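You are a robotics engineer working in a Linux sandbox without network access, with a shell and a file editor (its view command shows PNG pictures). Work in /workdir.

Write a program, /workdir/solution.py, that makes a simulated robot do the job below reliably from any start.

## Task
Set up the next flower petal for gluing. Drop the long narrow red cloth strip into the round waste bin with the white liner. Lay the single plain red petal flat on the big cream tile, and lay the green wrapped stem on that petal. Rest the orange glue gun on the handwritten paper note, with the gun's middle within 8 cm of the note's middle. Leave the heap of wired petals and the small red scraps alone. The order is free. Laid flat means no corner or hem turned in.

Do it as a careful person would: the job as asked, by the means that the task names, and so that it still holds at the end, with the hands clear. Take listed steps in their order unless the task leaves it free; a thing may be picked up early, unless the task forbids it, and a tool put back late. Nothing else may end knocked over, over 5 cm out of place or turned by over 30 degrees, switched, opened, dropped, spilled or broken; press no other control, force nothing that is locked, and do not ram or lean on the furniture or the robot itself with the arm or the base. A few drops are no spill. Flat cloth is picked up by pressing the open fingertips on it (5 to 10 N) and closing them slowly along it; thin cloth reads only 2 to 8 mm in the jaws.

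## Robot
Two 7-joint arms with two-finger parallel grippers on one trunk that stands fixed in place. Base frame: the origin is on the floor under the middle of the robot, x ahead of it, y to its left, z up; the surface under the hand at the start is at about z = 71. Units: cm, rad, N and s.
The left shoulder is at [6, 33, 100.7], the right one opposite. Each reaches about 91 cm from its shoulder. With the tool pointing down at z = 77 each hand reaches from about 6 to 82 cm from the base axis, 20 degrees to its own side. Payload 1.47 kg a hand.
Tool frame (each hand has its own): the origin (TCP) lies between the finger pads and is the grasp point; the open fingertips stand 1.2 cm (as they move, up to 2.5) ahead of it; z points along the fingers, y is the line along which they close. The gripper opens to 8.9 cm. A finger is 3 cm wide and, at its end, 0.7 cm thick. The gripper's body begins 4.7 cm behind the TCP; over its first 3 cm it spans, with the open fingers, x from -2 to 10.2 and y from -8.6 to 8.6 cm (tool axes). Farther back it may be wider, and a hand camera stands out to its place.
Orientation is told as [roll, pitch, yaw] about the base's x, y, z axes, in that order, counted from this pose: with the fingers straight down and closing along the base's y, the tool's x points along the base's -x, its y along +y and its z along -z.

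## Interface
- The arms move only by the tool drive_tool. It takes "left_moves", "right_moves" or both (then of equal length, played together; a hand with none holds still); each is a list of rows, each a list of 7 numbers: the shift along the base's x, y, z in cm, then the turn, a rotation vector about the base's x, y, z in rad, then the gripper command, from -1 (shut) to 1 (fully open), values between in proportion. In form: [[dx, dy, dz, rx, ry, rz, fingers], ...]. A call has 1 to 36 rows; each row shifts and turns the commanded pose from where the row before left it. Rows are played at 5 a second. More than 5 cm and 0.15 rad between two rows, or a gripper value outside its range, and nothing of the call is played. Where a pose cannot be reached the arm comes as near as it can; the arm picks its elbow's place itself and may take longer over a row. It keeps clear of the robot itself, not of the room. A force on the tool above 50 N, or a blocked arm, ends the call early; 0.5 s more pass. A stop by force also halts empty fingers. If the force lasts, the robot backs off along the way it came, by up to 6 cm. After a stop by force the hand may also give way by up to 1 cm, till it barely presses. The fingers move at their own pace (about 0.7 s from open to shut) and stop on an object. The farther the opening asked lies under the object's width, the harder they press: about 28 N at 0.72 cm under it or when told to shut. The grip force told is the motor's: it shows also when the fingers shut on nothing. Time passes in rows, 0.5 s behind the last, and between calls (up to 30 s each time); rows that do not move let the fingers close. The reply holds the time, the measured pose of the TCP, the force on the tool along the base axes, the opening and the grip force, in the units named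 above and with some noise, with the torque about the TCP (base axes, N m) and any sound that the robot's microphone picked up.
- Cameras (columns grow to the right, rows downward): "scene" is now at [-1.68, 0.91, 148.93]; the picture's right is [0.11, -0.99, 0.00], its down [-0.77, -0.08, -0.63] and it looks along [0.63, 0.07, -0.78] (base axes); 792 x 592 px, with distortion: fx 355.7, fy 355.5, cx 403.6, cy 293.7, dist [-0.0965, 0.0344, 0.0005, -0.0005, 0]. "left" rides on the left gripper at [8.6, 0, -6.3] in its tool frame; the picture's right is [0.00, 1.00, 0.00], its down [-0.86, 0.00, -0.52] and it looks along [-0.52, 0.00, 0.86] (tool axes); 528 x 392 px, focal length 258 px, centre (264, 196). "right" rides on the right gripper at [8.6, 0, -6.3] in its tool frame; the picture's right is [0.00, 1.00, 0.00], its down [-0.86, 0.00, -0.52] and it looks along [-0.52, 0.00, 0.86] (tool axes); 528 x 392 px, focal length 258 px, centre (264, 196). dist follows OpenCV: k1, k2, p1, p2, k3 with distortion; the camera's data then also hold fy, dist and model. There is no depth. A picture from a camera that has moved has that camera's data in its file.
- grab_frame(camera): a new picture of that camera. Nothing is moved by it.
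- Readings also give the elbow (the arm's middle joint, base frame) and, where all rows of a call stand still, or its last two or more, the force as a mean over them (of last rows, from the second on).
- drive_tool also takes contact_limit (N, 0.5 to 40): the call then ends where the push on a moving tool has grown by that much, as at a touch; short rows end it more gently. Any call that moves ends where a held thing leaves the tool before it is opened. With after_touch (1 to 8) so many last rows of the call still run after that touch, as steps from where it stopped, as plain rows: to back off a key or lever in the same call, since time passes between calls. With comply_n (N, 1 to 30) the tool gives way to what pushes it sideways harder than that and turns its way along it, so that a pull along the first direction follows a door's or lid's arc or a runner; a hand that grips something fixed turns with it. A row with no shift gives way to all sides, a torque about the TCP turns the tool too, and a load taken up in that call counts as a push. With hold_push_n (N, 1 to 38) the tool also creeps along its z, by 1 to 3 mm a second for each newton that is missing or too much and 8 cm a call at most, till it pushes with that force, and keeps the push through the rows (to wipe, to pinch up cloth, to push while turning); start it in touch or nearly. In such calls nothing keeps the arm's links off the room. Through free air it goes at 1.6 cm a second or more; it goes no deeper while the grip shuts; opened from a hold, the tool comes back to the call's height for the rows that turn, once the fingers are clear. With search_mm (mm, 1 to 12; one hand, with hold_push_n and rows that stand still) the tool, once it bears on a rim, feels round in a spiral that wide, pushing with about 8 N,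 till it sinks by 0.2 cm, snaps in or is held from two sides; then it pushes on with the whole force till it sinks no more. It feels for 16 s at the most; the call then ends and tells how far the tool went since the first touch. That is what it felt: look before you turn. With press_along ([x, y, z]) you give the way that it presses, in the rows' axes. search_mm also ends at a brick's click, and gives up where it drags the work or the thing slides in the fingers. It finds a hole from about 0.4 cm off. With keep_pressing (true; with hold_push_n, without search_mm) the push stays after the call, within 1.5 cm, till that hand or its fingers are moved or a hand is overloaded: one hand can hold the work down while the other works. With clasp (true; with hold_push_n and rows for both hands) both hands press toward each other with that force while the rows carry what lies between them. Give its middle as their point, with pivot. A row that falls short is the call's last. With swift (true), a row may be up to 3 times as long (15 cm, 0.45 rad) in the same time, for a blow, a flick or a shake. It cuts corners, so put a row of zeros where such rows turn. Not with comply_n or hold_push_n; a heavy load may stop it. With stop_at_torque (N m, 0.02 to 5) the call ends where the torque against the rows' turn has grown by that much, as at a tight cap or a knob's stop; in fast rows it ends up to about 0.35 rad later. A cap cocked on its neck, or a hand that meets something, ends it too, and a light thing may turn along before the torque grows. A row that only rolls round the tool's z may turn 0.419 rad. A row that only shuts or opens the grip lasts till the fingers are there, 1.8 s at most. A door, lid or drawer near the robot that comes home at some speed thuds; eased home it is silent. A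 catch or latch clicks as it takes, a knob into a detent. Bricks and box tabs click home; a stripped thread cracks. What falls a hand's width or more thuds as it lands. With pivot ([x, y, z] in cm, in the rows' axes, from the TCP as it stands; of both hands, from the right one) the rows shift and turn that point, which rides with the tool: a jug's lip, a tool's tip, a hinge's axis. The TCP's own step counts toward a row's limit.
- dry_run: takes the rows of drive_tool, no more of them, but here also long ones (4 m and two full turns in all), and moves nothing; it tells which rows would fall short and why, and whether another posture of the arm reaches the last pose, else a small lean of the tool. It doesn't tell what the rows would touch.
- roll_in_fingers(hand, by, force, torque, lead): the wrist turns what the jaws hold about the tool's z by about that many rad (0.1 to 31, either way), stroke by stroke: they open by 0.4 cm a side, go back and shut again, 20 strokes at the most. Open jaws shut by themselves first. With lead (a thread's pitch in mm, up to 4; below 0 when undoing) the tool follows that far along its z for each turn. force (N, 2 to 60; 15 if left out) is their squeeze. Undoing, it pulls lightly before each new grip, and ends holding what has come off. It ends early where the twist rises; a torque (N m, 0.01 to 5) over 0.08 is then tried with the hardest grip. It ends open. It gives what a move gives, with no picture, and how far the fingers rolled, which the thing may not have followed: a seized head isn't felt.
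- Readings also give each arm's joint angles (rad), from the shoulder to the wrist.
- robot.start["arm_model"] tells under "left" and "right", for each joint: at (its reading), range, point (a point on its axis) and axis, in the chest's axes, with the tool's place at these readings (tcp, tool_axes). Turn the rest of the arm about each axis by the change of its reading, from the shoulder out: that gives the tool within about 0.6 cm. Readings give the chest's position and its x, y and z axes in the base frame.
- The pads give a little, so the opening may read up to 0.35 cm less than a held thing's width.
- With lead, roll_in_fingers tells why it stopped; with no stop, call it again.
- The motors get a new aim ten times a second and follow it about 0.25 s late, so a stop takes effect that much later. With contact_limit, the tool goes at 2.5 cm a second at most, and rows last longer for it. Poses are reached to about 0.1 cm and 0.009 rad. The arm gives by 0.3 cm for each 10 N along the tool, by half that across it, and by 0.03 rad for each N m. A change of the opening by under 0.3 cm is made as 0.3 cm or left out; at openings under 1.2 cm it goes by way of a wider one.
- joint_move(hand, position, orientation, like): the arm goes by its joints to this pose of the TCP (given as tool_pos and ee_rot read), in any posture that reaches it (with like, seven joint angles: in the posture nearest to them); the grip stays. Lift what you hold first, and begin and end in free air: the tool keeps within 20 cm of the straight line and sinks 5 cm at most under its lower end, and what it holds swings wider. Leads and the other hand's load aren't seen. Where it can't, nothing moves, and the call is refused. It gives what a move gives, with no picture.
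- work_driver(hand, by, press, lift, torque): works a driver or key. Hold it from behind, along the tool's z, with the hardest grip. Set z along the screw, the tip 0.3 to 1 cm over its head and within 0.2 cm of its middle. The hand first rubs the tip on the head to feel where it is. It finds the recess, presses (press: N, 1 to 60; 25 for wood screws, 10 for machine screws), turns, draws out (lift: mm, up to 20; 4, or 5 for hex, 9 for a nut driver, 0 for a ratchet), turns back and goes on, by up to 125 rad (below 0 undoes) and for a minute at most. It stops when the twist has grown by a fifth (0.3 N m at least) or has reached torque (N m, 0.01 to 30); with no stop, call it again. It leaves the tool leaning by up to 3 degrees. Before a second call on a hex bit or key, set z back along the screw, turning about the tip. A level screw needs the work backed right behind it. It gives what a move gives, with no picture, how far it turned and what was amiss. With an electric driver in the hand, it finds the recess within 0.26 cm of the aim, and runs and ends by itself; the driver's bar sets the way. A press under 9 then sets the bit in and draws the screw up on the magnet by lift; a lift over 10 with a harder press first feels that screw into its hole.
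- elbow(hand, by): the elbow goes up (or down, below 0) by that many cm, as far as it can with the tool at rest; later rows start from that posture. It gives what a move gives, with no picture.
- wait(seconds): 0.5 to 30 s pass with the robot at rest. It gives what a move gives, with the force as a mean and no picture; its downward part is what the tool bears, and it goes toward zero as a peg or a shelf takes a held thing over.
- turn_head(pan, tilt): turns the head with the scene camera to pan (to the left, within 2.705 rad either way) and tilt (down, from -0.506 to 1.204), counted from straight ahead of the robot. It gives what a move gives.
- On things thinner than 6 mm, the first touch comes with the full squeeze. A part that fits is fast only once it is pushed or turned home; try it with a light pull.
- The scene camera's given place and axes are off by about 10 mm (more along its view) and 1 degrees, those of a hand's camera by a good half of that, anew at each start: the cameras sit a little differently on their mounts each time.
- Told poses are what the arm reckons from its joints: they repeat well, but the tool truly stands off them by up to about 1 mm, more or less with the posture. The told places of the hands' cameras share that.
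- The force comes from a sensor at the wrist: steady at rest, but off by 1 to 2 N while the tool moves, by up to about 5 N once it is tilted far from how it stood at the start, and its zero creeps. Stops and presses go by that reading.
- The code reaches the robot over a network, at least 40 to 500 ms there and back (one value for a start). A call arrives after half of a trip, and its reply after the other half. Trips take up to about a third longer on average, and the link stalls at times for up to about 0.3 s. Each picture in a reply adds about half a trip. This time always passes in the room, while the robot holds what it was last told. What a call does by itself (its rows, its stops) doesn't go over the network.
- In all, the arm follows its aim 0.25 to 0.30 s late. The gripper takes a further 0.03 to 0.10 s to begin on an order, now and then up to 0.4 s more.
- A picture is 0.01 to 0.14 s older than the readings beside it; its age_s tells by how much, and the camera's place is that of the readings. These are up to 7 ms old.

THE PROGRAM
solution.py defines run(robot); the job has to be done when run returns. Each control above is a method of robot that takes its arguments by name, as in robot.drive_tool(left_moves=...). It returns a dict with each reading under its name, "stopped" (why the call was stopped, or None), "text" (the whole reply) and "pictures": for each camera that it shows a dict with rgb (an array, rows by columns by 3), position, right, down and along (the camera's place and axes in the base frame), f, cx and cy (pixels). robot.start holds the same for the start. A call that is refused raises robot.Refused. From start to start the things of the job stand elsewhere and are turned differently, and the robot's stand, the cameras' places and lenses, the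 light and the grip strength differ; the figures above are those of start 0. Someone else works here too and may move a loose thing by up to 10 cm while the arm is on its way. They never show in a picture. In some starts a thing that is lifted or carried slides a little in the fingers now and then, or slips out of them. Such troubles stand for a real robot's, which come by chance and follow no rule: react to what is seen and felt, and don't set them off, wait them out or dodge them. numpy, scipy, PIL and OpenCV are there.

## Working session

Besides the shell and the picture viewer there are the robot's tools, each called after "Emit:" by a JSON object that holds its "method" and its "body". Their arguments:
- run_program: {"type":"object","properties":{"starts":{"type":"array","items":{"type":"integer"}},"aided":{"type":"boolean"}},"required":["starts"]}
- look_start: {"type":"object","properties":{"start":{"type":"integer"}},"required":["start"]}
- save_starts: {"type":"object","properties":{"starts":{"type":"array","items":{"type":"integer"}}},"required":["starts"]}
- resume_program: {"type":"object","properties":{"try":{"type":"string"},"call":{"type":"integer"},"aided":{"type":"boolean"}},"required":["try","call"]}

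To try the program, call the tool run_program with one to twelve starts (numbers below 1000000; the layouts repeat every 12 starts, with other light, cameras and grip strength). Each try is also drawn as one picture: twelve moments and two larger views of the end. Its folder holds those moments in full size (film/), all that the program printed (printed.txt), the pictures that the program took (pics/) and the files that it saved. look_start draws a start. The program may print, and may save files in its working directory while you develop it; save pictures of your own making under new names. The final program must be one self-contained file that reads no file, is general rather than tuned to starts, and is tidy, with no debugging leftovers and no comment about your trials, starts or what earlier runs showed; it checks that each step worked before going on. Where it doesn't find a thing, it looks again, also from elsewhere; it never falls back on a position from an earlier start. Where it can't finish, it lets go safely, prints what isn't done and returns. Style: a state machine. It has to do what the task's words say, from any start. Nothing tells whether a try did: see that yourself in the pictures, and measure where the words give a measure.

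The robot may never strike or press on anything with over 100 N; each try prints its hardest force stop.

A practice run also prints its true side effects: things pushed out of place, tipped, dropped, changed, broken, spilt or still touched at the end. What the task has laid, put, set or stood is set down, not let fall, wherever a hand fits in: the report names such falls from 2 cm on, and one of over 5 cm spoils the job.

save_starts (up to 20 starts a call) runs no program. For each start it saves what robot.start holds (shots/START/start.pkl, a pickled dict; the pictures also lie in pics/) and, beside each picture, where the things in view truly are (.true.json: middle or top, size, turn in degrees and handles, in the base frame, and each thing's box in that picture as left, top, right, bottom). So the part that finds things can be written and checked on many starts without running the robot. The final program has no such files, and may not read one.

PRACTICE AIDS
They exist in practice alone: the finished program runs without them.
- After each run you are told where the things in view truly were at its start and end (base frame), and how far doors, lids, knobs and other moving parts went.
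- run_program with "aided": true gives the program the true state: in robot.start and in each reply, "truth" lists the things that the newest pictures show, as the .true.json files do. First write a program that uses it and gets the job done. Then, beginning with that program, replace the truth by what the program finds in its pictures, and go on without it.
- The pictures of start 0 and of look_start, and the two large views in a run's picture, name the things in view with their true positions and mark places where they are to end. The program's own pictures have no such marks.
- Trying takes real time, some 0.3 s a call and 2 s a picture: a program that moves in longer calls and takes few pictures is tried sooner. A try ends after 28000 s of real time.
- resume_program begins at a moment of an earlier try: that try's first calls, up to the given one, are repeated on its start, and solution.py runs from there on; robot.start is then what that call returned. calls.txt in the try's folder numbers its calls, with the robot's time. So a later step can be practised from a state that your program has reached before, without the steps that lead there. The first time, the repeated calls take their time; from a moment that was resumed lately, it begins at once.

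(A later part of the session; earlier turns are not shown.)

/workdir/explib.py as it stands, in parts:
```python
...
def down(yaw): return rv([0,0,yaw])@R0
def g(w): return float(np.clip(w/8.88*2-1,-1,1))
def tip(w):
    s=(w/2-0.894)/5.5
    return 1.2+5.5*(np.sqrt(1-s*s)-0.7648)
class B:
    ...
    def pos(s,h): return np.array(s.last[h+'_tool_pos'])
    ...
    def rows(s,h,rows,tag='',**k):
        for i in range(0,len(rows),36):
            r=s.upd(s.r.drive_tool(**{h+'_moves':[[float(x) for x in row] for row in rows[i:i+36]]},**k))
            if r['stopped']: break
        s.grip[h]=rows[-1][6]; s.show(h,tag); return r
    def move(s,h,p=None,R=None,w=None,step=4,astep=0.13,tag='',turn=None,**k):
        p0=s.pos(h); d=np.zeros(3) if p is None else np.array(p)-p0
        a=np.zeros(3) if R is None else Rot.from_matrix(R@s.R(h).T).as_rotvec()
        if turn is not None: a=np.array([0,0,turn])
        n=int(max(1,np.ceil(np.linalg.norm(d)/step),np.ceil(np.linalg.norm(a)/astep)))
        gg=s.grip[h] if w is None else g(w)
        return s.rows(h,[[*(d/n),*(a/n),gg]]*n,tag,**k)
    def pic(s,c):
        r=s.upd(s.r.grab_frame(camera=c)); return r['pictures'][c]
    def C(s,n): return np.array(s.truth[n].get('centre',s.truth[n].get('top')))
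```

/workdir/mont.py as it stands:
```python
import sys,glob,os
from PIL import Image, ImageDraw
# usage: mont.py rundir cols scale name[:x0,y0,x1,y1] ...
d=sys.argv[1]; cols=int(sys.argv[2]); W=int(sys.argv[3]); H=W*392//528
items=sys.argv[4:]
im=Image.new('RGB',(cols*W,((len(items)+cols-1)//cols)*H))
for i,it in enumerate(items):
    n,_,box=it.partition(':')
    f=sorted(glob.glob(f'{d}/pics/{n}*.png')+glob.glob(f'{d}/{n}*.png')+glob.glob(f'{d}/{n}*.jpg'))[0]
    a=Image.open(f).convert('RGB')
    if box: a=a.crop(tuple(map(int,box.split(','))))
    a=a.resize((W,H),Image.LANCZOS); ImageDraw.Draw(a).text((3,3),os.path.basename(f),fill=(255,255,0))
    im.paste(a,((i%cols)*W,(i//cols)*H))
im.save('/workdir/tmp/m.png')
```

View /workdir/runs/002_start0/film.png

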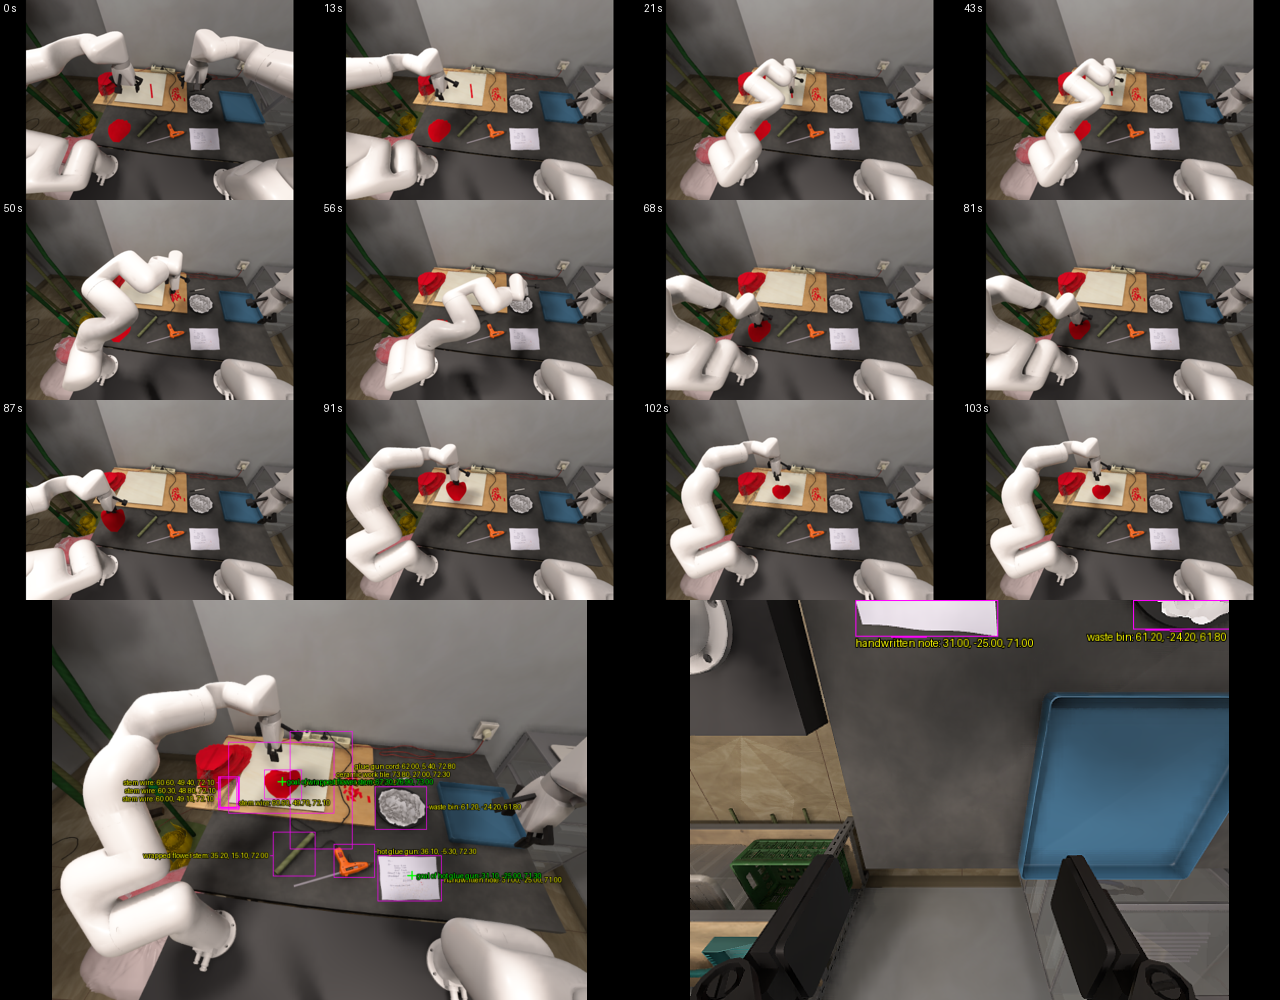

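```bash
cd /workdir; python3 mont.py runs/002_start0 4 400 004 010 019 021 027 030 035 044 047 050 055 058 061 062:240,180,400,300 048:150,280,350,430 051:150,250,350,400
```

```text
(no output)
```

View /workdir/tmp/m.png

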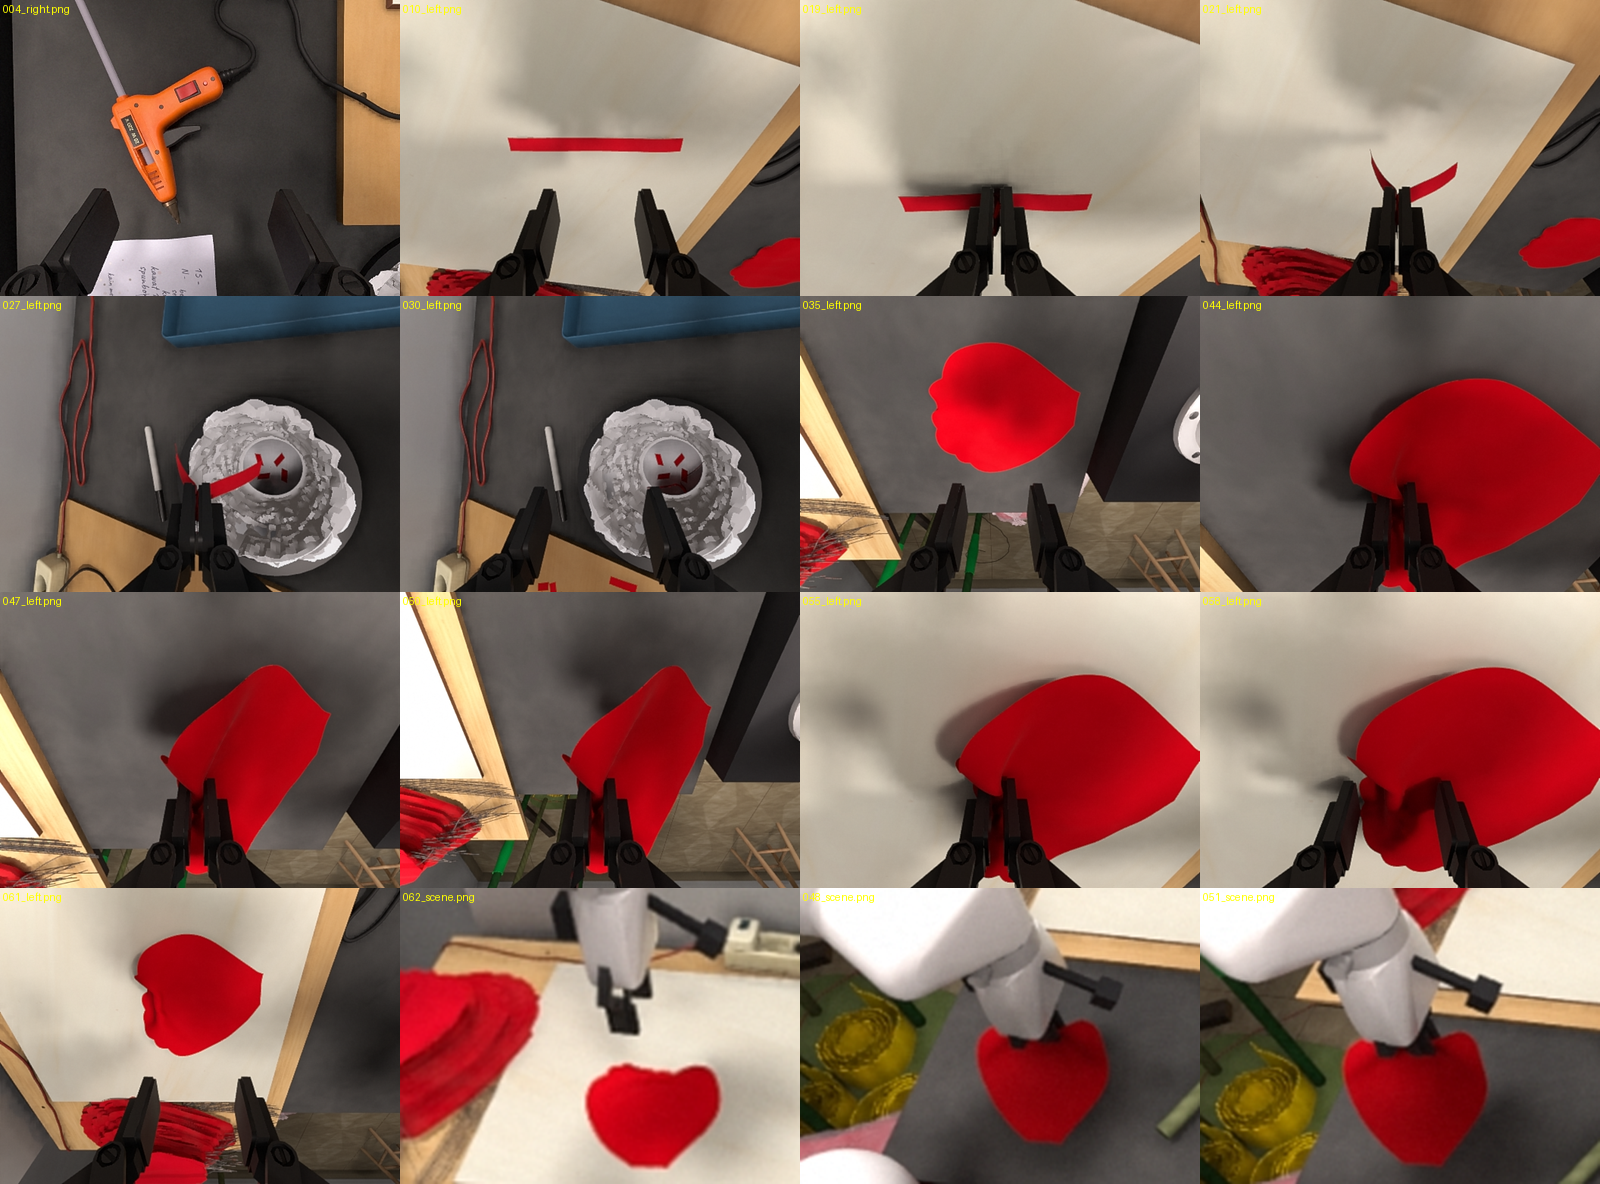

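```bash
cd /workdir; cat > e2.py <<'E'
def pt(b,tag):
    b.pic('left'); t=b.truth['plain petal']; print('  PETAL',tag,t['centre'],'top',t['top_z'],'open',t['lies_open'],t['own_corners'])
def run(robot):
    b=B(robot); b.show=lambda h,tag='': tag and print(tag,b.last['time'],b.last[h+'_tool_pos'],b.last[h+'_contact_force'],b.last[h+'_finger_gap'],b.last[h+'_grasp_force'],str(b.last.get('stopped'))[:30])
    v={40.06:0,41.73:1,41.64:2,49.62:3}[robot.start['left_tool_pos'][0]]
    pet=b.C('plain petal'); tile=b.C('work tile')
    yaw,off,w=[(np.pi/2,0,3),(np.pi,0,3),(np.pi,3.5,3),(np.pi/2,0,2)][v]
    b.move('right',[35,-45,100],down(-np.pi/2))
    b.move('left',[45,30,95],down(np.pi/2))
    b.move('left',pet+[0,0,15],down(yaw),w=w)
    q=pet+[off,0,0]
    b.move('left',q+[0,0,tip(w)+.6])
    b.move('left',q+[0,0,tip(w)-1],step=0.15,contact_limit=3,tag='touch')
    b.rows('left',[[0]*6+[g(w)]]*4+[[0]*6+[g(x)] for x in np.arange(w-.4,1.1,-.4)]+[[0]*6+[-1]]*3,hold_push_n=7,tag='close'); pt(b,'closed')
    b.move('left',b.pos('left')+[0,0,14],step=2,tag='lift'); pt(b,'lifted'); b.pic('scene')
    T=tile+[-7+off,0,0]
    b.move('left',T+[-off*2,0,14],step=3)
    b.move('left',T+[0,0,3.4],step=1); pt(b,'low')
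    b.move('left',T+[0,0,1.5],step=.15,contact_limit=3,tag='touch'); pt(b,'touch')
    b.rows('left',[[0]*6+[-1]]*3+[[0]*6+[g(x)] for x in np.arange(1.3,w+1.5,.4)],hold_push_n=4,tag='open'); pt(b,'opened')
    b.move('left',b.pos('left')+[0,0,3],step=1)
    b.move('left',b.pos('left')+[0,0,12]); pt(b,'end')
    robot.wait(seconds=10); pt(b,'later')
E
cat explib.py e2.py > solution.py
```

```text
(no output)
```

Emit:
{"method": "run_program", "body": {"starts": [0,1,3,10], "aided": true}}

```text
start 0: the program ran to its end; ended at 51 s after 22 calls; force stops 0; side effects: none; picture: runs/003_start0/film.png
truly, at the start (base frame, cm): cloth strip middle [69.1, 18.3, 72.9], its own corners [[77.2, 21.2, 72.9], [60.6, 16.8, 72.8], [61.0, 15.4, 72.7], [77.6, 19.7, 72.8]], 100% lying open; waste bin middle [61.2, -24.2, 61.8], turned -90.0 degrees; plain petal middle [30.9, 35.0, 71.2], its own corners [[24.2, 39.7, 71.0], [21.7, 32.0, 71.0], [35.8, 28.3, 71.0], [38.0, 39.8, 71.0]], 100% lying open; work tile top [73.8, 27.0, 72.7], turned -90.0 degrees; wrapped flower stem middle [35.2, 15.1, 72.0], turned 149.0 degrees; hot glue gun middle [36.1, -5.3, 72.3], turned -66.0 degrees; handwritten note middle [31.0, -25.0, 71.0], its own corners [[22.5, -15.5, 71.0], [24.4, -34.5, 71.0], [39.7, -35.6, 71.0], [37.7, -14.5, 71.0]], 100% lying open; glue gun switch middle [35.5, -0.9, 73.7], turned to 12.0 degrees (shut -12.0, open 12.0); glue gun trigger middle [34.5, -4.6, 72.3], turned to -0.0 degrees (shut 0.0, open 22.0); cloth offcut middle [62.9, -10.9, 72.1], its own corners [[61.1, -11.6, 72.0], [64.6, -11.2, 72.0], [64.7, -10.1, 72.0], [61.2, -10.5, 72.0]], 100% lying open; cloth offcut middle [62.2, -4.2, 72.1], its own corners [[61.1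, -5.8, 72.0], [63.4, -4.2, 72.1], [63.3, -2.7, 72.0], [61.0, -4.3, 72.0]], 100% lying open; cloth offcut middle [62.5, -2.1, 72.1], its own corners [[61.0, -2.9, 72.0], [63.8, -2.5, 72.1], [63.9, -1.2, 72.0], [61.1, -1.7, 72.0]], 100% lying open; cloth offcut middle [64.3, -7.4, 72.1], its own corners [[63.7, -8.3, 72.0], [65.9, -7.5, 72.1], [65.0, -6.5, 72.1], [62.8, -7.3, 72.0]], 100% lying open; cloth offcut middle [64.3, -5.1, 72.1], its own corners [[63.1, -5.3, 72.1], [65.6, -6.5, 72.2], [65.5, -4.9, 72.2], [63.0, -3.7, 72.0]], 100% lying open; cloth offcut middle [65.8, -5.1, 72.2], its own corners [[64.5, -5.7, 72.2], [66.7, -5.7, 72.2], [67.2, -4.5, 72.2], [65.0, -4.5, 72.2]], 100% lying open; glue stick in the gun middle [26.5, 5.8, 72.3], slid to 0.0 (shut 0.0, open 9.0)
truly, at the end (base frame, cm): cloth strip middle [69.1, 18.3, 72.9], its own corners [[77.2, 21.2, 72.9], [60.6, 16.8, 72.8], [61.0, 15.4, 72.7], [77.6, 19.7, 72.8]], 100% lying open; waste bin middle [61.2, -24.2, 61.8], turned -90.0 degrees; plain petal middle [29.8, 35.1, 71.2], its own corners [[23.3, 40.0, 71.0], [20.5, 32.4, 71.0], [34.6, 28.2, 71.0], [37.1, 39.7, 71.0]], 100% lying open; work tile top [73.8, 27.0, 72.7], turned -90.0 degrees; wrapped flower stem middle [35.2, 15.1, 72.0], turned 149.0 degrees; hot glue gun middle [36.1, -5.3, 72.3], turned -66.0 degrees; handwritten note middle [31.0, -25.0, 71.0], its own corners [[22.5, -15.5, 71.0], [24.4, -34.5, 71.0], [39.7, -35.6, 71.0], [37.7, -14.5, 71.0]], 100% lying open; ceramic work tile middle [73.8, 27.0, 72.3], turned -90.0 degrees; glue gun cord middle [62.0, 5.4, 72.8]; stem wire middle [60.3, 48.2, 72.1], turned -4.0 degrees; stem wire middle [61.1, 48.5, 72.1], turned -4.0 degrees; stem wire middle [60.3, 48.8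, 72.1], turned -5.0 degrees; stem wire middle [60.0, 49.1, 72.1], turned -5.0 degrees; stem wire middle [60.6, 49.4, 72.1], turned -6.0 degrees; stem wire middle [60.6, 49.7, 72.1], turned -6.0 degrees; stem wire middle [60.0, 50.0, 72.1], turned -6.0 degrees
truly, parts that move: glue gun switch turns from -12 (shut) to 12 (open) degrees: 12 at the start, 12 to 12 on the way, 12 at the end; glue gun trigger turns from 0 (shut) to 22 (open) degrees: -0 at the start, -0 to -0 on the way, -0 at the end; glue stick in the gun slides from 0 (shut) to 90 (open) mm: 0 at the start, 0 to 0 on the way, 0 at the end
touch 12.5 [30.94, 34.97, 73.58] [-0.2, -0.1, 0.8] 2.95 0.0 stopped in row 7 (left hand): 
close 17.6 [30.9, 35.02, 73.54] [0.1, 0.0, 1.0] 0.0 22.2 None
  PETAL closed [29.9, 35.1, 71.1] top 71.4 open 1.0 [[23.4, 40.0, 71.0], [20.6, 32.4, 71.0], [34.6, 28.2, 71.0], [37.1, 39.7, 71.0]]
lift 20.3 [30.91, 34.94, 87.63] [0.3, 0.1, 0.0] 0.0 21.8 None
  PETAL lifted [29.8, 35.1, 71.2] top 71.4 open 1.0 [[23.3, 40.0, 71.0], [20.5, 32.4, 71.0], [34.6, 28.2, 71.0], [37.1, 39.7, 71.0]]
  PETAL low [29.8, 35.1, 71.2] top 71.4 open 1.0 [[23.3, 40.0, 71.0], [20.5, 32.4, 71.0], [34.6, 28.2, 71.0], [37.1, 39.7, 71.0]]
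touch 31.2 [66.78, 26.98, 75.07] [-0.1, 0.1, 0.4] 0.0 22.4 stopped in row 9 (left hand): 
  PETAL touch [29.8, 35.1, 71.2] top 71.4 open 1.0 [[23.3, 40.0, 71.0], [20.5, 32.4, 71.0], [34.6, 28.2, 71.0], [37.1, 39.7, 71.0]]
open 35.0 [66.82, 26.94, 75.02] [1.1, 0.3, 2.8] 4.15 0.0 None
  PETAL opened [29.8, 35.1, 71.2] top 71.4 open 1.0 [[23.3, 40.0, 71.0], [20.5, 32.4, 71.0], [34.6, 28.2, 71.0], [37.1, 39.7, 71.0]]
  PETAL end [29.8, 35.1, 71.2] top 71.4 open 1.0 [[23.3, 40.0, 71.0], [20.5, 32.4, 71.0], [34.6, 28.2, 71.0], [37.1, 39.7, 71.0]]
  PETAL later [29.8, 35.1, 71.2] top 71.4 open 1.0 [[23.3, 40.0, 71.0], [20.5, 32.4, 71.0], [34.6, 28.2, 71.0], [37.1, 39.7, 71.0]]

start 1: the program ran to its end; ended at 54 s after 22 calls; force stops 0; side effects: none; picture: runs/003_start1/film.png
truly, at the start (base frame, cm): cloth strip middle [69.1, 13.2, 72.9], its own corners [[77.2, 16.2, 72.9], [60.6, 11.8, 72.8], [61.0, 10.4, 72.7], [77.6, 14.7, 72.8]], 100% lying open; waste bin middle [61.2, -29.2, 61.8], turned -90.0 degrees; plain petal middle [30.9, 30.0, 71.2], its own corners [[24.2, 34.7, 71.0], [21.7, 27.0, 71.0], [35.8, 23.3, 71.0], [38.0, 34.8, 71.0]], 100% lying open; work tile top [73.8, 22.0, 72.7], turned -90.0 degrees; wrapped flower stem middle [27.6, 11.8, 72.0], turned -63.0 degrees; hot glue gun middle [33.3, -18.0, 72.3], turned 149.0 degrees; handwritten note middle [31.2, -30.4, 71.0], its own corners [[22.2, -21.3, 71.0], [25.0, -40.2, 71.0], [40.3, -40.6, 71.0], [37.4, -19.6, 71.0]], 100% lying open; glue gun switch middle [36.4, -21.2, 73.7], turned to 12.0 degrees (shut -12.0, open 12.0); glue stick in the gun middle [47.6, -21.4, 72.5], slid to -0.0 (shut 0.0, open 9.0); glue gun trigger middle [35.1, -17.6, 72.4], turned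 to -0.0 degrees (shut 0.0, open 22.0); glue gun cord middle [54.0, -9.4, 73.1]; cloth offcut middle [62.9, -15.9, 72.1], its own corners [[61.1, -16.7, 72.0], [64.6, -16.2, 72.0], [64.7, -15.1, 72.0], [61.2, -15.5, 72.0]], 100% lying open; cloth offcut middle [62.2, -9.2, 72.1], its own corners [[61.1, -10.8, 72.0], [63.4, -9.2, 72.1], [63.3, -7.7, 72.0], [61.0, -9.3, 72.0]], 100% lying open; cloth offcut middle [62.5, -7.1, 72.1], its own corners [[61.0, -7.9, 72.0], [63.8, -7.5, 72.1], [63.9, -6.2, 72.0], [61.1, -6.7, 72.0]], 100% lying open; cloth offcut middle [64.3, -12.4, 72.1], its own corners [[63.6, -13.3, 72.0], [65.9, -12.5, 72.1], [65.0, -11.5, 72.1], [62.8, -12.4, 72.0]], 100% lying open; cloth offcut middle [64.3, -10.1, 72.1], its own corners [[63.1, -10.4, 72.1], [65.6, -11.5, 72.2], [65.5, -9.9, 72.2], [63.0, -8.7, 72.0]], 100% lying open
truly, at the end (base frame, cm): cloth strip middle [69.1, 13.2, 72.9], its own corners [[77.2, 16.2, 72.9], [60.6, 11.8, 72.8], [61.0, 10.4, 72.7], [77.6, 14.7, 72.8]], 100% lying open; waste bin middle [61.2, -29.2, 61.8], turned -90.0 degrees; plain petal middle [66.8, 22.1, 73.1], its own corners [[60.1, 26.3, 74.2], [57.8, 18.7, 72.9], [72.1, 15.8, 72.7], [73.6, 27.2, 72.7]], 100% lying open; work tile top [73.8, 22.0, 72.7], turned -90.0 degrees; wrapped flower stem middle [27.6, 11.8, 72.0], turned -63.0 degrees; hot glue gun middle [33.3, -18.0, 72.3], turned 149.0 degrees; handwritten note middle [31.2, -30.4, 71.0], its own corners [[22.2, -21.3, 71.0], [25.0, -40.2, 71.0], [40.3, -40.6, 71.0], [37.4, -19.6, 71.0]], 100% lying open; ceramic work tile middle [73.8, 22.0, 72.3], turned -90.0 degrees; stem wire middle [61.1, 42.9, 72.1], turned -4.0 degrees; stem wire middle [60.3, 43.2, 72.1], turned -4.0 degrees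; stem wire middle [61.1, 43.5, 72.1], turned -4.0 degrees; stem wire middle [60.3, 43.8, 72.1], turned -5.0 degrees; stem wire middle [60.0, 44.1, 72.1], turned -5.0 degrees; stem wire middle [60.6, 44.4, 72.1], turned -6.0 degrees; stem wire middle [60.6, 44.7, 72.1], turned -6.0 degrees; stem wire middle [60.0, 45.0, 72.1], turned -6.0 degrees
truly, parts that move: glue gun switch turns from -12 (shut) to 12 (open) degrees: 12 at the start, 12 to 12 on the way, 12 at the end; glue stick in the gun slides from 0 (shut) to 90 (open) mm: -0 at the start, -0 to -0 on the way, -0 at the end; glue gun trigger turns from 0 (shut) to 22 (open) degrees: -0 at the start, -0 to -0 on the way, -0 at the end
touch 14.5 [30.92, 30.0, 73.6] [0.2, -0.1, 0.2] 2.97 0.1 stopped in row 7 (left hand): 
close 18.9 [30.95, 29.95, 73.57] [0.4, 0.2, 4.1] 0.16 28.0 None
  PETAL closed [31.0, 30.0, 72.1] top 75.9 open 0.76 [[26.8, 31.9, 75.9], [22.1, 27.5, 72.2], [36.4, 25.0, 71.1], [37.8, 34.1, 71.3]]
lift 22.0 [30.85, 29.98, 87.32] [0.0, 0.0, -0.2] 0.16 27.6 None
  PETAL lifted [31.1, 30.0, 85.0] top 89.1 open 0.74 [[26.4, 32.9, 88.9], [23.0, 26.4, 86.4], [36.5, 25.6, 83.1], [37.7, 33.8, 83.9]]
  PETAL low [67.0, 22.1, 74.1] top 78.0 open 0.77 [[62.4, 24.7, 78.0], [58.3, 19.0, 74.7], [72.5, 17.4, 72.7], [73.6, 26.0, 72.9]]
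touch 33.4 [66.89, 21.94, 75.35] [0.1, 0.2, 1.0] 0.16 27.8 stopped in row 8 (left hand): 
  PETAL touch [67.0, 22.0, 73.8] top 77.7 open 0.76 [[62.6, 24.0, 77.7], [58.2, 19.3, 73.9], [72.5, 17.2, 72.8], [73.7, 26.1, 72.8]]
open 37.4 [66.86, 21.96, 75.17] [-0.1, 0.1, 3.1] 4.05 0.0 None
  PETAL opened [66.8, 22.0, 73.0] top 73.8 open 1.0 [[60.0, 26.2, 73.6], [57.9, 18.5, 72.8], [72.2, 15.6, 73.1], [73.6, 27.2, 72.8]]
  PETAL end [66.8, 22.1, 73.1] top 74.3 open 1.0 [[60.1, 26.3, 74.2], [57.8, 18.7, 72.9], [72.1, 15.8, 72.7], [73.6, 27.2, 72.7]]
  PETAL later [66.8, 22.1, 73.1] top 74.3 open 1.0 [[60.1, 26.3, 74.2], [57.8, 18.7, 72.9], [72.1, 15.8, 72.7], [73.6, 27.2, 72.7]]

start 3: the program ran to its end; ended at 53 s after 22 calls; force stops 0; side effects: none; picture: runs/003_start3/film.png
truly, at the start (base frame, cm): cloth strip middle [69.1, 8.2, 72.9], its own corners [[77.2, 11.2, 72.9], [60.6, 6.8, 72.8], [61.0, 5.4, 72.7], [77.6, 9.7, 72.8]], 100% lying open; waste bin middle [61.2, -34.2, 61.8], turned -90.0 degrees; plain petal middle [30.9, 25.0, 71.2], its own corners [[24.2, 29.7, 71.0], [21.7, 22.0, 71.0], [35.8, 18.3, 71.0], [38.0, 29.8, 71.0]], 100% lying open; work tile top [73.8, 17.0, 72.7], turned -90.0 degrees; wrapped flower stem middle [24.0, -12.1, 72.0], turned 64.0 degrees; hot glue gun middle [41.2, -6.8, 72.3], turned -109.0 degrees; handwritten note middle [31.0, -35.0, 71.0], its own corners [[22.4, -25.5, 71.0], [24.4, -44.5, 71.0], [39.7, -45.6, 71.0], [37.7, -24.5, 71.0]], 100% lying open; cloth offcut middle [62.9, -20.9, 72.1], its own corners [[61.1, -21.7, 72.0], [64.6, -21.2, 72.0], [64.7, -20.1, 72.0], [61.2, -20.5, 72.0]], 100% lying open; glue gun cord middle [65.5, -11.1, 73.9]; cloth offcut middle [64.3,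 -17.4, 72.1], its own corners [[63.6, -18.3, 72.0], [65.9, -17.5, 72.1], [65.0, -16.5, 72.1], [62.8, -17.4, 72.0]], 100% lying open; cloth offcut middle [62.2, -14.2, 72.1], its own corners [[61.1, -15.8, 72.0], [63.4, -14.2, 72.1], [63.3, -12.7, 72.0], [61.0, -14.3, 72.0]], 100% lying open; cloth offcut middle [64.3, -15.1, 72.1], its own corners [[63.1, -15.4, 72.1], [65.6, -16.5, 72.2], [65.5, -14.9, 72.2], [63.0, -13.7, 72.0]], 100% lying open; cloth offcut middle [66.0, -16.6, 72.1], its own corners [[66.1, -17.9, 72.0], [67.2, -15.6, 72.1], [65.9, -15.3, 72.1], [64.8, -17.6, 72.0]], 100% lying open; cloth offcut middle [65.8, -15.1, 72.2], its own corners [[64.5, -15.7, 72.2], [66.7, -15.7, 72.2], [67.2, -14.5, 72.2], [65.0, -14.5, 72.2]], 100% lying open; cloth offcut middle [62.5, -12.1, 72.1], its own corners [[61.0, -12.9, 72.0], [63.8, -12.5, 72.1], [63.9, -11.2, 72.0], [61.1, -11.7, 72.0]], 100% lying open; cloth offcut middle [65.2, -13.0, 72.1], its own corners [[64.0, -14.3, 72.0], [66.7, -13.0, 72.0], [66.4, -11.7, 72.0], [63.7, -13.0, 72.0]], 100% lying open
truly, at the end (base frame, cm): cloth strip middle [69.1, 8.3, 72.8], its own corners [[77.2, 11.2, 72.8], [60.6, 6.8, 72.7], [60.9, 5.4, 72.7], [77.6, 9.7, 72.8]], 100% lying open; waste bin middle [61.2, -34.2, 61.8], turned -90.0 degrees; plain petal middle [66.8, 17.4, 72.9], its own corners [[60.0, 22.0, 72.7], [57.6, 14.3, 72.7], [71.8, 10.9, 72.8], [73.8, 22.2, 72.9]], 100% lying open; work tile top [73.8, 17.0, 72.7], turned -90.0 degrees; wrapped flower stem middle [24.0, -12.1, 72.0], turned 64.0 degrees; hot glue gun middle [41.2, -6.8, 72.3], turned -109.0 degrees; handwritten note middle [31.0, -35.0, 71.0], its own corners [[22.4, -25.5, 71.0], [24.4, -44.5, 71.0], [39.7, -45.6, 71.0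], [37.7, -24.5, 71.0]], 100% lying open; ceramic work tile middle [73.8, 17.0, 72.3], turned -90.0 degrees; stem wire middle [61.1, 37.9, 72.1], turned -4.0 degrees; stem wire middle [61.1, 38.5, 72.1], turned -4.0 degrees; stem wire middle [60.3, 38.2, 72.1], turned -4.0 degrees; stem wire middle [60.3, 38.8, 72.1], turned -5.0 degrees; stem wire middle [60.6, 39.4, 72.1], turned -6.0 degrees; stem wire middle [60.0, 39.1, 72.1], turned -5.0 degrees; stem wire middle [60.6, 39.7, 72.1], turned -6.0 degrees; stem wire middle [60.0, 40.0, 72.1], turned -6.0 degrees
truly, parts that move: glue stick in the gun slides from 0 (shut) to 90 (open) mm: 0 at the start, 0 to 0 on the way, 0 at the end; glue gun switch turns from -12 (shut) to 12 (open) degrees: 12 at the start, 12 to 12 on the way, 12 at the end; glue gun trigger turns from 0 (shut) to 22 (open) degrees: -0 at the start, -0 to -0 on the way, -0 at the end
touch 13.5 [34.44, 25.06, 73.61] [-0.2, 0.1, 0.6] 3.05 0.0 stopped in row 7 (left hand): 
close 22.3 [34.54, 24.97, 73.59] [0.0, 1.8, 8.9] 0.53 3.6 None
  PETAL closed [31.2, 24.9, 72.0] top 75.4 open 0.87 [[24.7, 28.9, 72.7], [22.8, 21.9, 74.8], [36.1, 19.5, 71.4], [38.1, 28.5, 71.0]]
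lift 24.7 [34.39, 25.03, 87.39] [0.2, 0.1, 0.1] 0.53 3.3 None
  PETAL lifted [31.0, 25.1, 84.3] top 87.4 open 0.73 [[24.7, 29.2, 85.8], [22.2, 22.1, 86.7], [35.4, 20.9, 80.8], [37.8, 28.1, 82.5]]
  PETAL low [66.8, 17.0, 74.0] top 77.5 open 0.84 [[60.4, 21.0, 75.0], [58.2, 14.3, 76.6], [71.5, 11.4, 72.7], [73.7, 20.6, 72.7]]
touch 34.2 [70.26, 17.0, 75.34] [-0.1, 0.2, 0.8] 0.53 3.6 stopped in row 8 (left hand): 
  PETAL touch [66.9, 17.0, 73.8] top 77.7 open 0.85 [[60.5, 20.9, 74.8], [58.6, 14.2, 76.8], [71.6, 11.3, 72.8], [73.8, 20.7, 72.7]]
open 37.6 [70.28, 16.95, 75.25] [-0.4, -0.2, 3.8] 4.09 0.1 None
  PETAL opened [66.8, 17.4, 72.8] top 73.2 open 1.0 [[60.1, 22.0, 72.7], [57.7, 14.3, 72.7], [71.9, 10.8, 72.7], [73.8, 22.4, 72.8]]
  PETAL end [66.8, 17.4, 72.9] top 73.5 open 1.0 [[60.0, 22.0, 72.7], [57.6, 14.3, 72.7], [71.8, 10.9, 72.8], [73.8, 22.2, 72.9]]
  PETAL later [66.8, 17.4, 72.9] top 73.5 open 1.0 [[60.0, 22.0, 72.7], [57.6, 14.3, 72.7], [71.8, 10.9, 72.8], [73.8, 22.2, 72.9]]

start 10: the program ran to its end; ended at 53 s after 22 calls; force stops 0; side effects: none; picture: runs/003_start10/film.png
truly, at the start (base frame, cm): cloth strip middle [69.1, 13.2, 72.9], its own corners [[77.2, 16.2, 72.9], [60.6, 11.8, 72.8], [61.0, 10.4, 72.7], [77.6, 14.7, 72.8]], 100% lying open; waste bin middle [61.2, -29.2, 61.8], turned -90.0 degrees; plain petal middle [30.9, 30.0, 71.2], its own corners [[24.2, 34.7, 71.0], [21.7, 27.0, 71.0], [35.8, 23.3, 71.0], [38.0, 34.8, 71.0]], 100% lying open; work tile top [73.8, 22.0, 72.7], turned -90.0 degrees; wrapped flower stem middle [36.7, 11.4, 72.0], turned -121.0 degrees; hot glue gun middle [31.1, -7.2, 72.3], turned 87.0 degrees; handwritten note middle [31.0, -30.0, 71.0], its own corners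 [[22.4, -20.5, 71.0], [24.4, -39.5, 71.0], [39.7, -40.6, 71.0], [37.7, -19.5, 71.0]], 100% lying open; glue gun cord middle [52.7, -4.1, 74.0]; glue stick in the gun middle [34.8, -21.4, 72.3], slid to 0.0 (shut 0.0, open 9.0); glue gun switch middle [29.7, -11.4, 73.7], turned to 12.0 degrees (shut -12.0, open 12.0); glue gun trigger middle [32.2, -8.6, 72.3], turned to -0.0 degrees (shut 0.0, open 22.0); stem wire middle [60.3, 43.2, 72.1], turned -4.0 degrees; stem wire middle [61.1, 42.9, 72.1], turned -4.0 degrees; stem wire middle [60.3, 43.8, 72.1], turned -5.0 degrees; stem wire middle [60.0, 44.1, 72.1], turned -5.0 degrees; stem wire middle [61.1, 43.5, 72.1], turned -4.0 degrees
truly, at the end (base frame, cm): cloth strip middle [69.1, 13.2, 72.9], its own corners [[77.2, 16.2, 72.9], [60.6, 11.8, 72.8], [61.0, 10.4, 72.7], [77.6, 14.7, 72.8]], 100% lying open; waste bin middle [61.2, -29.2, 61.8], turned -90.0 degrees; plain petal middle [31.5, 29.9, 71.2], its own corners [[25.0, 34.8, 71.0], [22.2, 27.2, 71.0], [36.2, 23.0, 71.0], [38.7, 34.5, 71.0]], 100% lying open; work tile top [73.8, 22.0, 72.7], turned -90.0 degrees; wrapped flower stem middle [36.7, 11.4, 72.0], turned -121.0 degrees; hot glue gun middle [31.1, -7.2, 72.3], turned 87.0 degrees; handwritten note middle [31.0, -30.0, 71.0], its own corners [[22.4, -20.5, 71.0], [24.4, -39.5, 71.0], [39.7, -40.6, 71.0], [37.7, -19.5, 71.0]], 100% lying open; ceramic work tile middle [73.8, 22.0, 72.3], turned -90.0 degrees; stem wire middle [61.1, 42.9, 72.1], turned -4.0 degrees; stem wire middle [60.3, 43.2, 72.1], turned -4.0 degrees; stem wire middle [61.1, 43.5, 72.1], turned -4.0 degrees; stem wire middle [60.3, 43.8, 72.1], turned -5.0 degrees; stem wire middle [60.0, 44.1, 72.1], turned -5.0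 degrees; stem wire middle [60.6, 44.4, 72.1], turned -6.0 degrees; stem wire middle [60.6, 44.7, 72.1], turned -6.0 degrees; stem wire middle [60.0, 45.0, 72.1], turned -6.0 degrees
truly, parts that move: glue stick in the gun slides from 0 (shut) to 90 (open) mm: 0 at the start, 0 to 0 on the way, 0 at the end; glue gun switch turns from -12 (shut) to 12 (open) degrees: 12 at the start, 12 to 12 on the way, 12 at the end; glue gun trigger turns from 0 (shut) to 22 (open) degrees: -0 at the start, -0 to -0 on the way, -0 at the end
touch 12.7 [30.95, 30.02, 73.65] [0.4, 0.4, 0.6] 1.95 0.0 stopped in row 7 (left hand): 
close 20.4 [30.92, 30.01, 73.57] [0.0, 0.4, 1.2] 0.12 0.0 None
  PETAL closed [31.5, 29.9, 71.1] top 71.4 open 1.0 [[25.0, 34.8, 71.0], [22.2, 27.2, 71.0], [36.2, 23.0, 71.0], [38.8, 34.5, 71.0]]
lift 23.2 [30.84, 30.04, 87.51] [0.1, 0.2, 0.1] 0.0 22.5 None
  PETAL lifted [31.5, 29.9, 71.2] top 71.5 open 1.0 [[25.0, 34.8, 71.0], [22.2, 27.2, 71.0], [36.2, 23.0, 71.0], [38.7, 34.5, 71.0]]
  PETAL low [31.5, 29.9, 71.2] top 71.5 open 1.0 [[25.0, 34.8, 71.0], [22.2, 27.2, 71.0], [36.2, 23.0, 71.0], [38.7, 34.5, 71.0]]
touch 34.1 [66.81, 22.01, 75.16] [-0.1, 0.1, 1.0] 0.0 22.3 stopped in row 9 (left hand): 
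  PETAL touch [31.5, 29.9, 71.2] top 71.5 open 1.0 [[25.0, 34.8, 71.0], [22.2, 27.2, 71.0], [36.2, 23.0, 71.0], [38.7, 34.5, 71.0]]
open 37.7 [66.92, 22.02, 75.19] [1.2, -0.1, 3.4] 3.27 0.0 None
  PETAL opened [31.5, 29.9, 71.2] top 71.5 open 1.0 [[25.0, 34.8, 71.0], [22.2, 27.2, 71.0], [36.2, 23.0, 71.0], [38.7, 34.5, 71.0]]
  PETAL end [31.5, 29.9, 71.2] top 71.5 open 1.0 [[25.0, 34.8, 71.0], [22.2, 27.2, 71.0], [36.2, 23.0, 71.0], [38.7, 34.5, 71.0]]
  PETAL later [31.5, 29.9, 71.2] top 71.5 open 1.0 [[25.0, 34.8, 71.0], [22.2, 27.2, 71.0], [36.2, 23.0, 71.0], [38.7, 34.5, 71.0]]
```

```bash
cd /workdir; ls runs/003_start1/pics runs/003_start3/pics | grep png | tr '\n' ' '; cat > mont2.py <<'E'
import sys,glob,os
from PIL import Image, ImageDraw
# usage: mont2.py cols width path-glob[:x0,y0,x1,y1] ...
cols=int(sys.argv[1]); W=int(sys.argv[2]); H=W*392//528
items=[]
for it in sys.argv[3:]:
    n,_,box=it.partition(':')
    items+=[(f,box) for f in sorted(glob.glob(n)) if f.endswith(('png','jpg'))]
im=Image.new('RGB',(cols*W,((len(items)+cols-1)//cols)*H))
for i,(f,box) in enumerate(items):
    a=Image.open(f).convert('RGB')
    if box: a=a.crop(tuple(map(int,box.split(','))))
    a=a.resize((W,H),Image.LANCZOS); ImageDraw.Draw(a).text((3,3),f.replace('runs/','').replace('pics/',''),fill=(255,255,0))
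    im.paste(a,((i%cols)*W,(i//cols)*H))
im.save('/workdir/tmp/m.png')
E
python3 mont2.py 4 340 'runs/003_start1/pics/0[0-3][1-9]_left.png' 'runs/003_start3/pics/0[0-3][1-9]_left.png'
```

```text
000_left.png 000_right.png 000_scene.png 010_left.png 012_left.png 013_scene.png 017_left.png 019_left.png 022_left.png 025_left.png 028_left.png 000_left.png 000_right.png 000_scene.png 010_left.png 012_left.png 013_scene.png 017_left.png 019_left.png 022_left.png 025_left.png 028_left.png 
```

View /workdir/tmp/m.png

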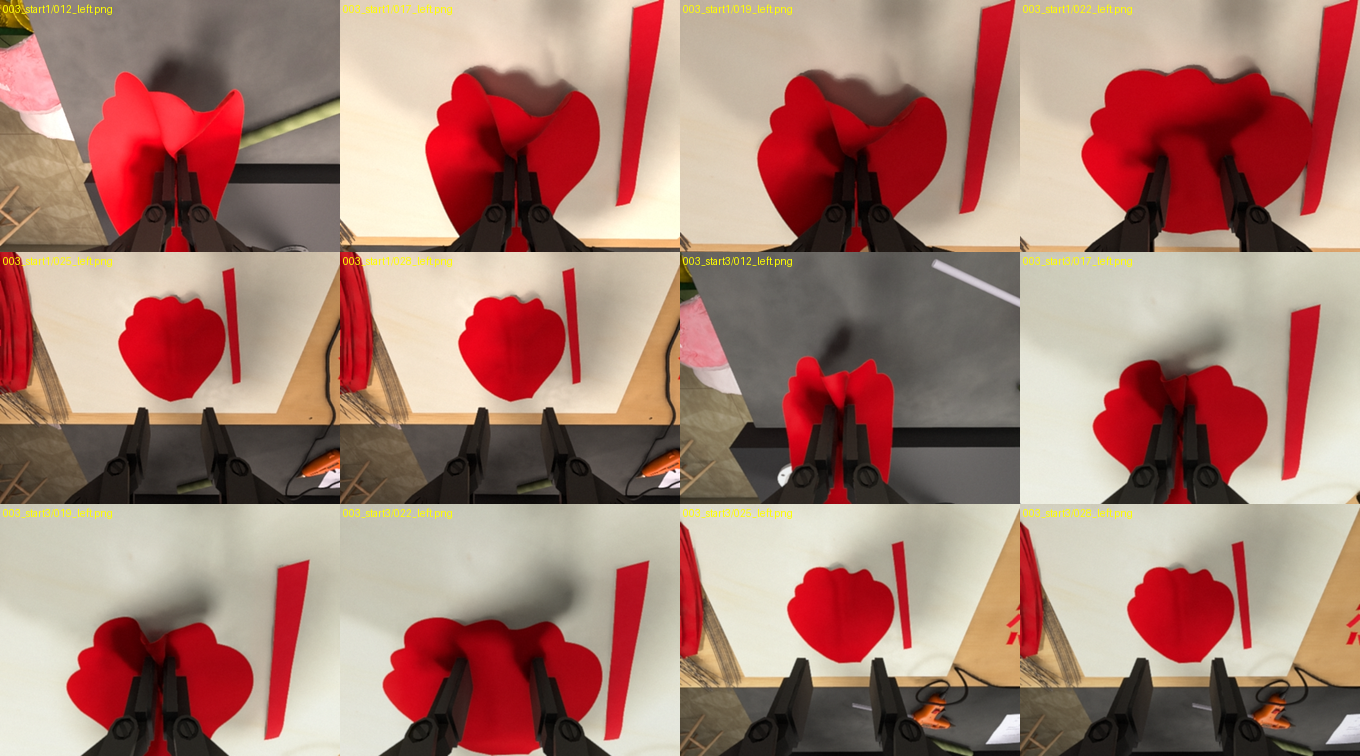

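```bash
cd /workdir; cat > vis.py <<'E'
import numpy as np, cv2, json
from PIL import Image
def load(f):
    c=json.load(open(f.replace('.png','.json'))); c={k:(np.array(v) if isinstance(v,list) else v) for k,v in c.items()}
    c['rgb']=np.array(Image.open(f).convert('RGB')); return c
def project(c,P):
    d=P-c['position']; z=d@c['along']; x=d@c['right']/z; y=d@c['down']/z
    if 'dist' in c:
        k1,k2,p1,p2,k3=c['dist']; r=x*x+y*y; s=1+r*(k1+r*(k2+r*k3))
        x,y=x*s+2*p1*x*y+p2*(r+2*x*x), y*s+p1*(r+2*y*y)+2*p2*x*y
    return c['cx']+c['f']*x, c['cy']+c.get('fy',c['f'])*y
E
python3 - <<'E'
from vis import *
c=load('runs/002_start0/pics/004_right.png')
a=np.radians(-66); ex=np.array([np.cos(a),np.sin(a),0]); ey=np.array([-np.sin(a),np.cos(a),0])
S=40
u,v=np.meshgrid(np.arange(-12,9,1/S),np.arange(11,-8,-1/S))
P=np.array([36.1,-5.3,72.3])+u[...,None]*ex+v[...,None]*ey
x,y=project(c,P)
im=cv2.remap(c['rgb'],x.astype('f4'),y.astype('f4'),cv2.INTER_CUBIC)
im=np.clip(255*(im/255.)**0.7,0,255).astype('u1')
for k in range(-12,9):
    cv2.line(im,((k+12)*S,0),((k+12)*S,2000),(0,255,255) if k==0 else (120,160,160),1); cv2.putText(im,str(k),((k+12)*S+2,12),0,.4,(255,255,0))
for k in range(-8,11):
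    cv2.line(im,(0,(11-k)*S),(2000,(11-k)*S),(0,255,255) if k==0 else (120,160,160),1); cv2.putText(im,str(k),(2,(11-k)*S-2),0,.4,(255,255,0))
Image.fromarray(im).save('tmp/m.png')
E
```

```text
(no output)
```

View /workdir/tmp/m.png

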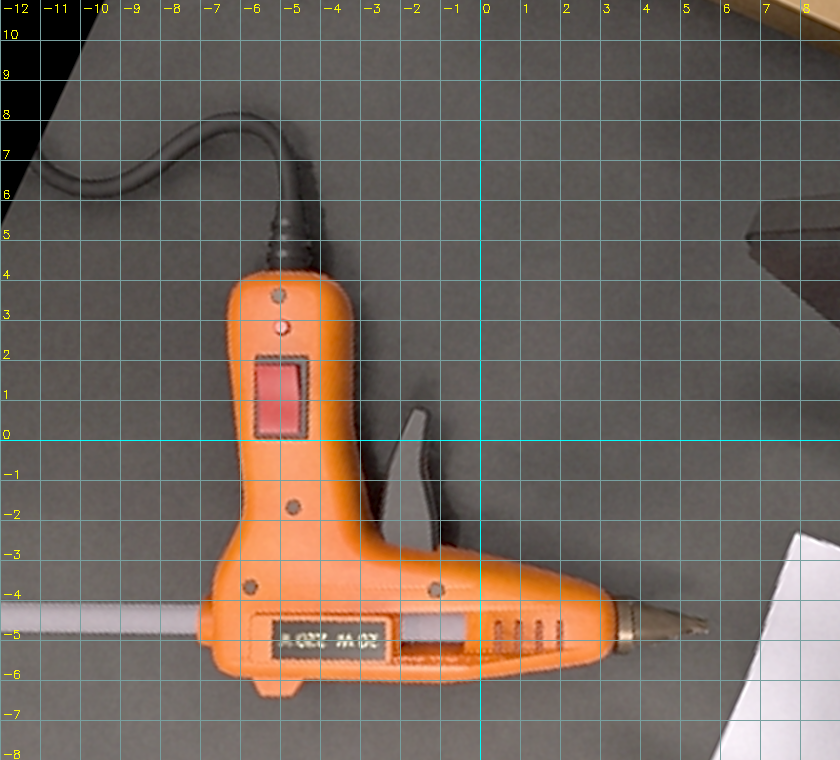

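```bash
cd /workdir; python3 - <<'E'
from vis import *
ims=[]
for f in ['shots/2/pics/000_scene.png','shots/8/pics/000_scene.png']:
    c=load(f); S=6
    y,x=np.meshgrid(np.arange(65,-75,-1/S),np.arange(105,0,-1/S))
    P=np.dstack([x,y,71.5+0*x]); u,v=project(c,P)
    im=cv2.remap(c['rgb'],u.astype('f4'),v.astype('f4'),cv2.INTER_CUBIC)
    im=np.clip(255*(im/255.)**0.7,0,255).astype('u1')
    for k in range(-70,70,10):
        cv2.line(im,((65-k)*S,0),((65-k)*S,2000),(120,160,160),1); cv2.putText(im,str(k),((65-k)*S+2,12),0,.4,(255,255,0))
    for k in range(0,110,10):
        cv2.line(im,(0,(105-k)*S),(2000,(105-k)*S),(120,160,160),1); cv2.putText(im,str(k),(2,(105-k)*S-2),0,.4,(255,255,0))
    ims.append(im)
Image.fromarray(np.hstack(ims)).save('tmp/m.png')
E
```

```text
(no output)
```

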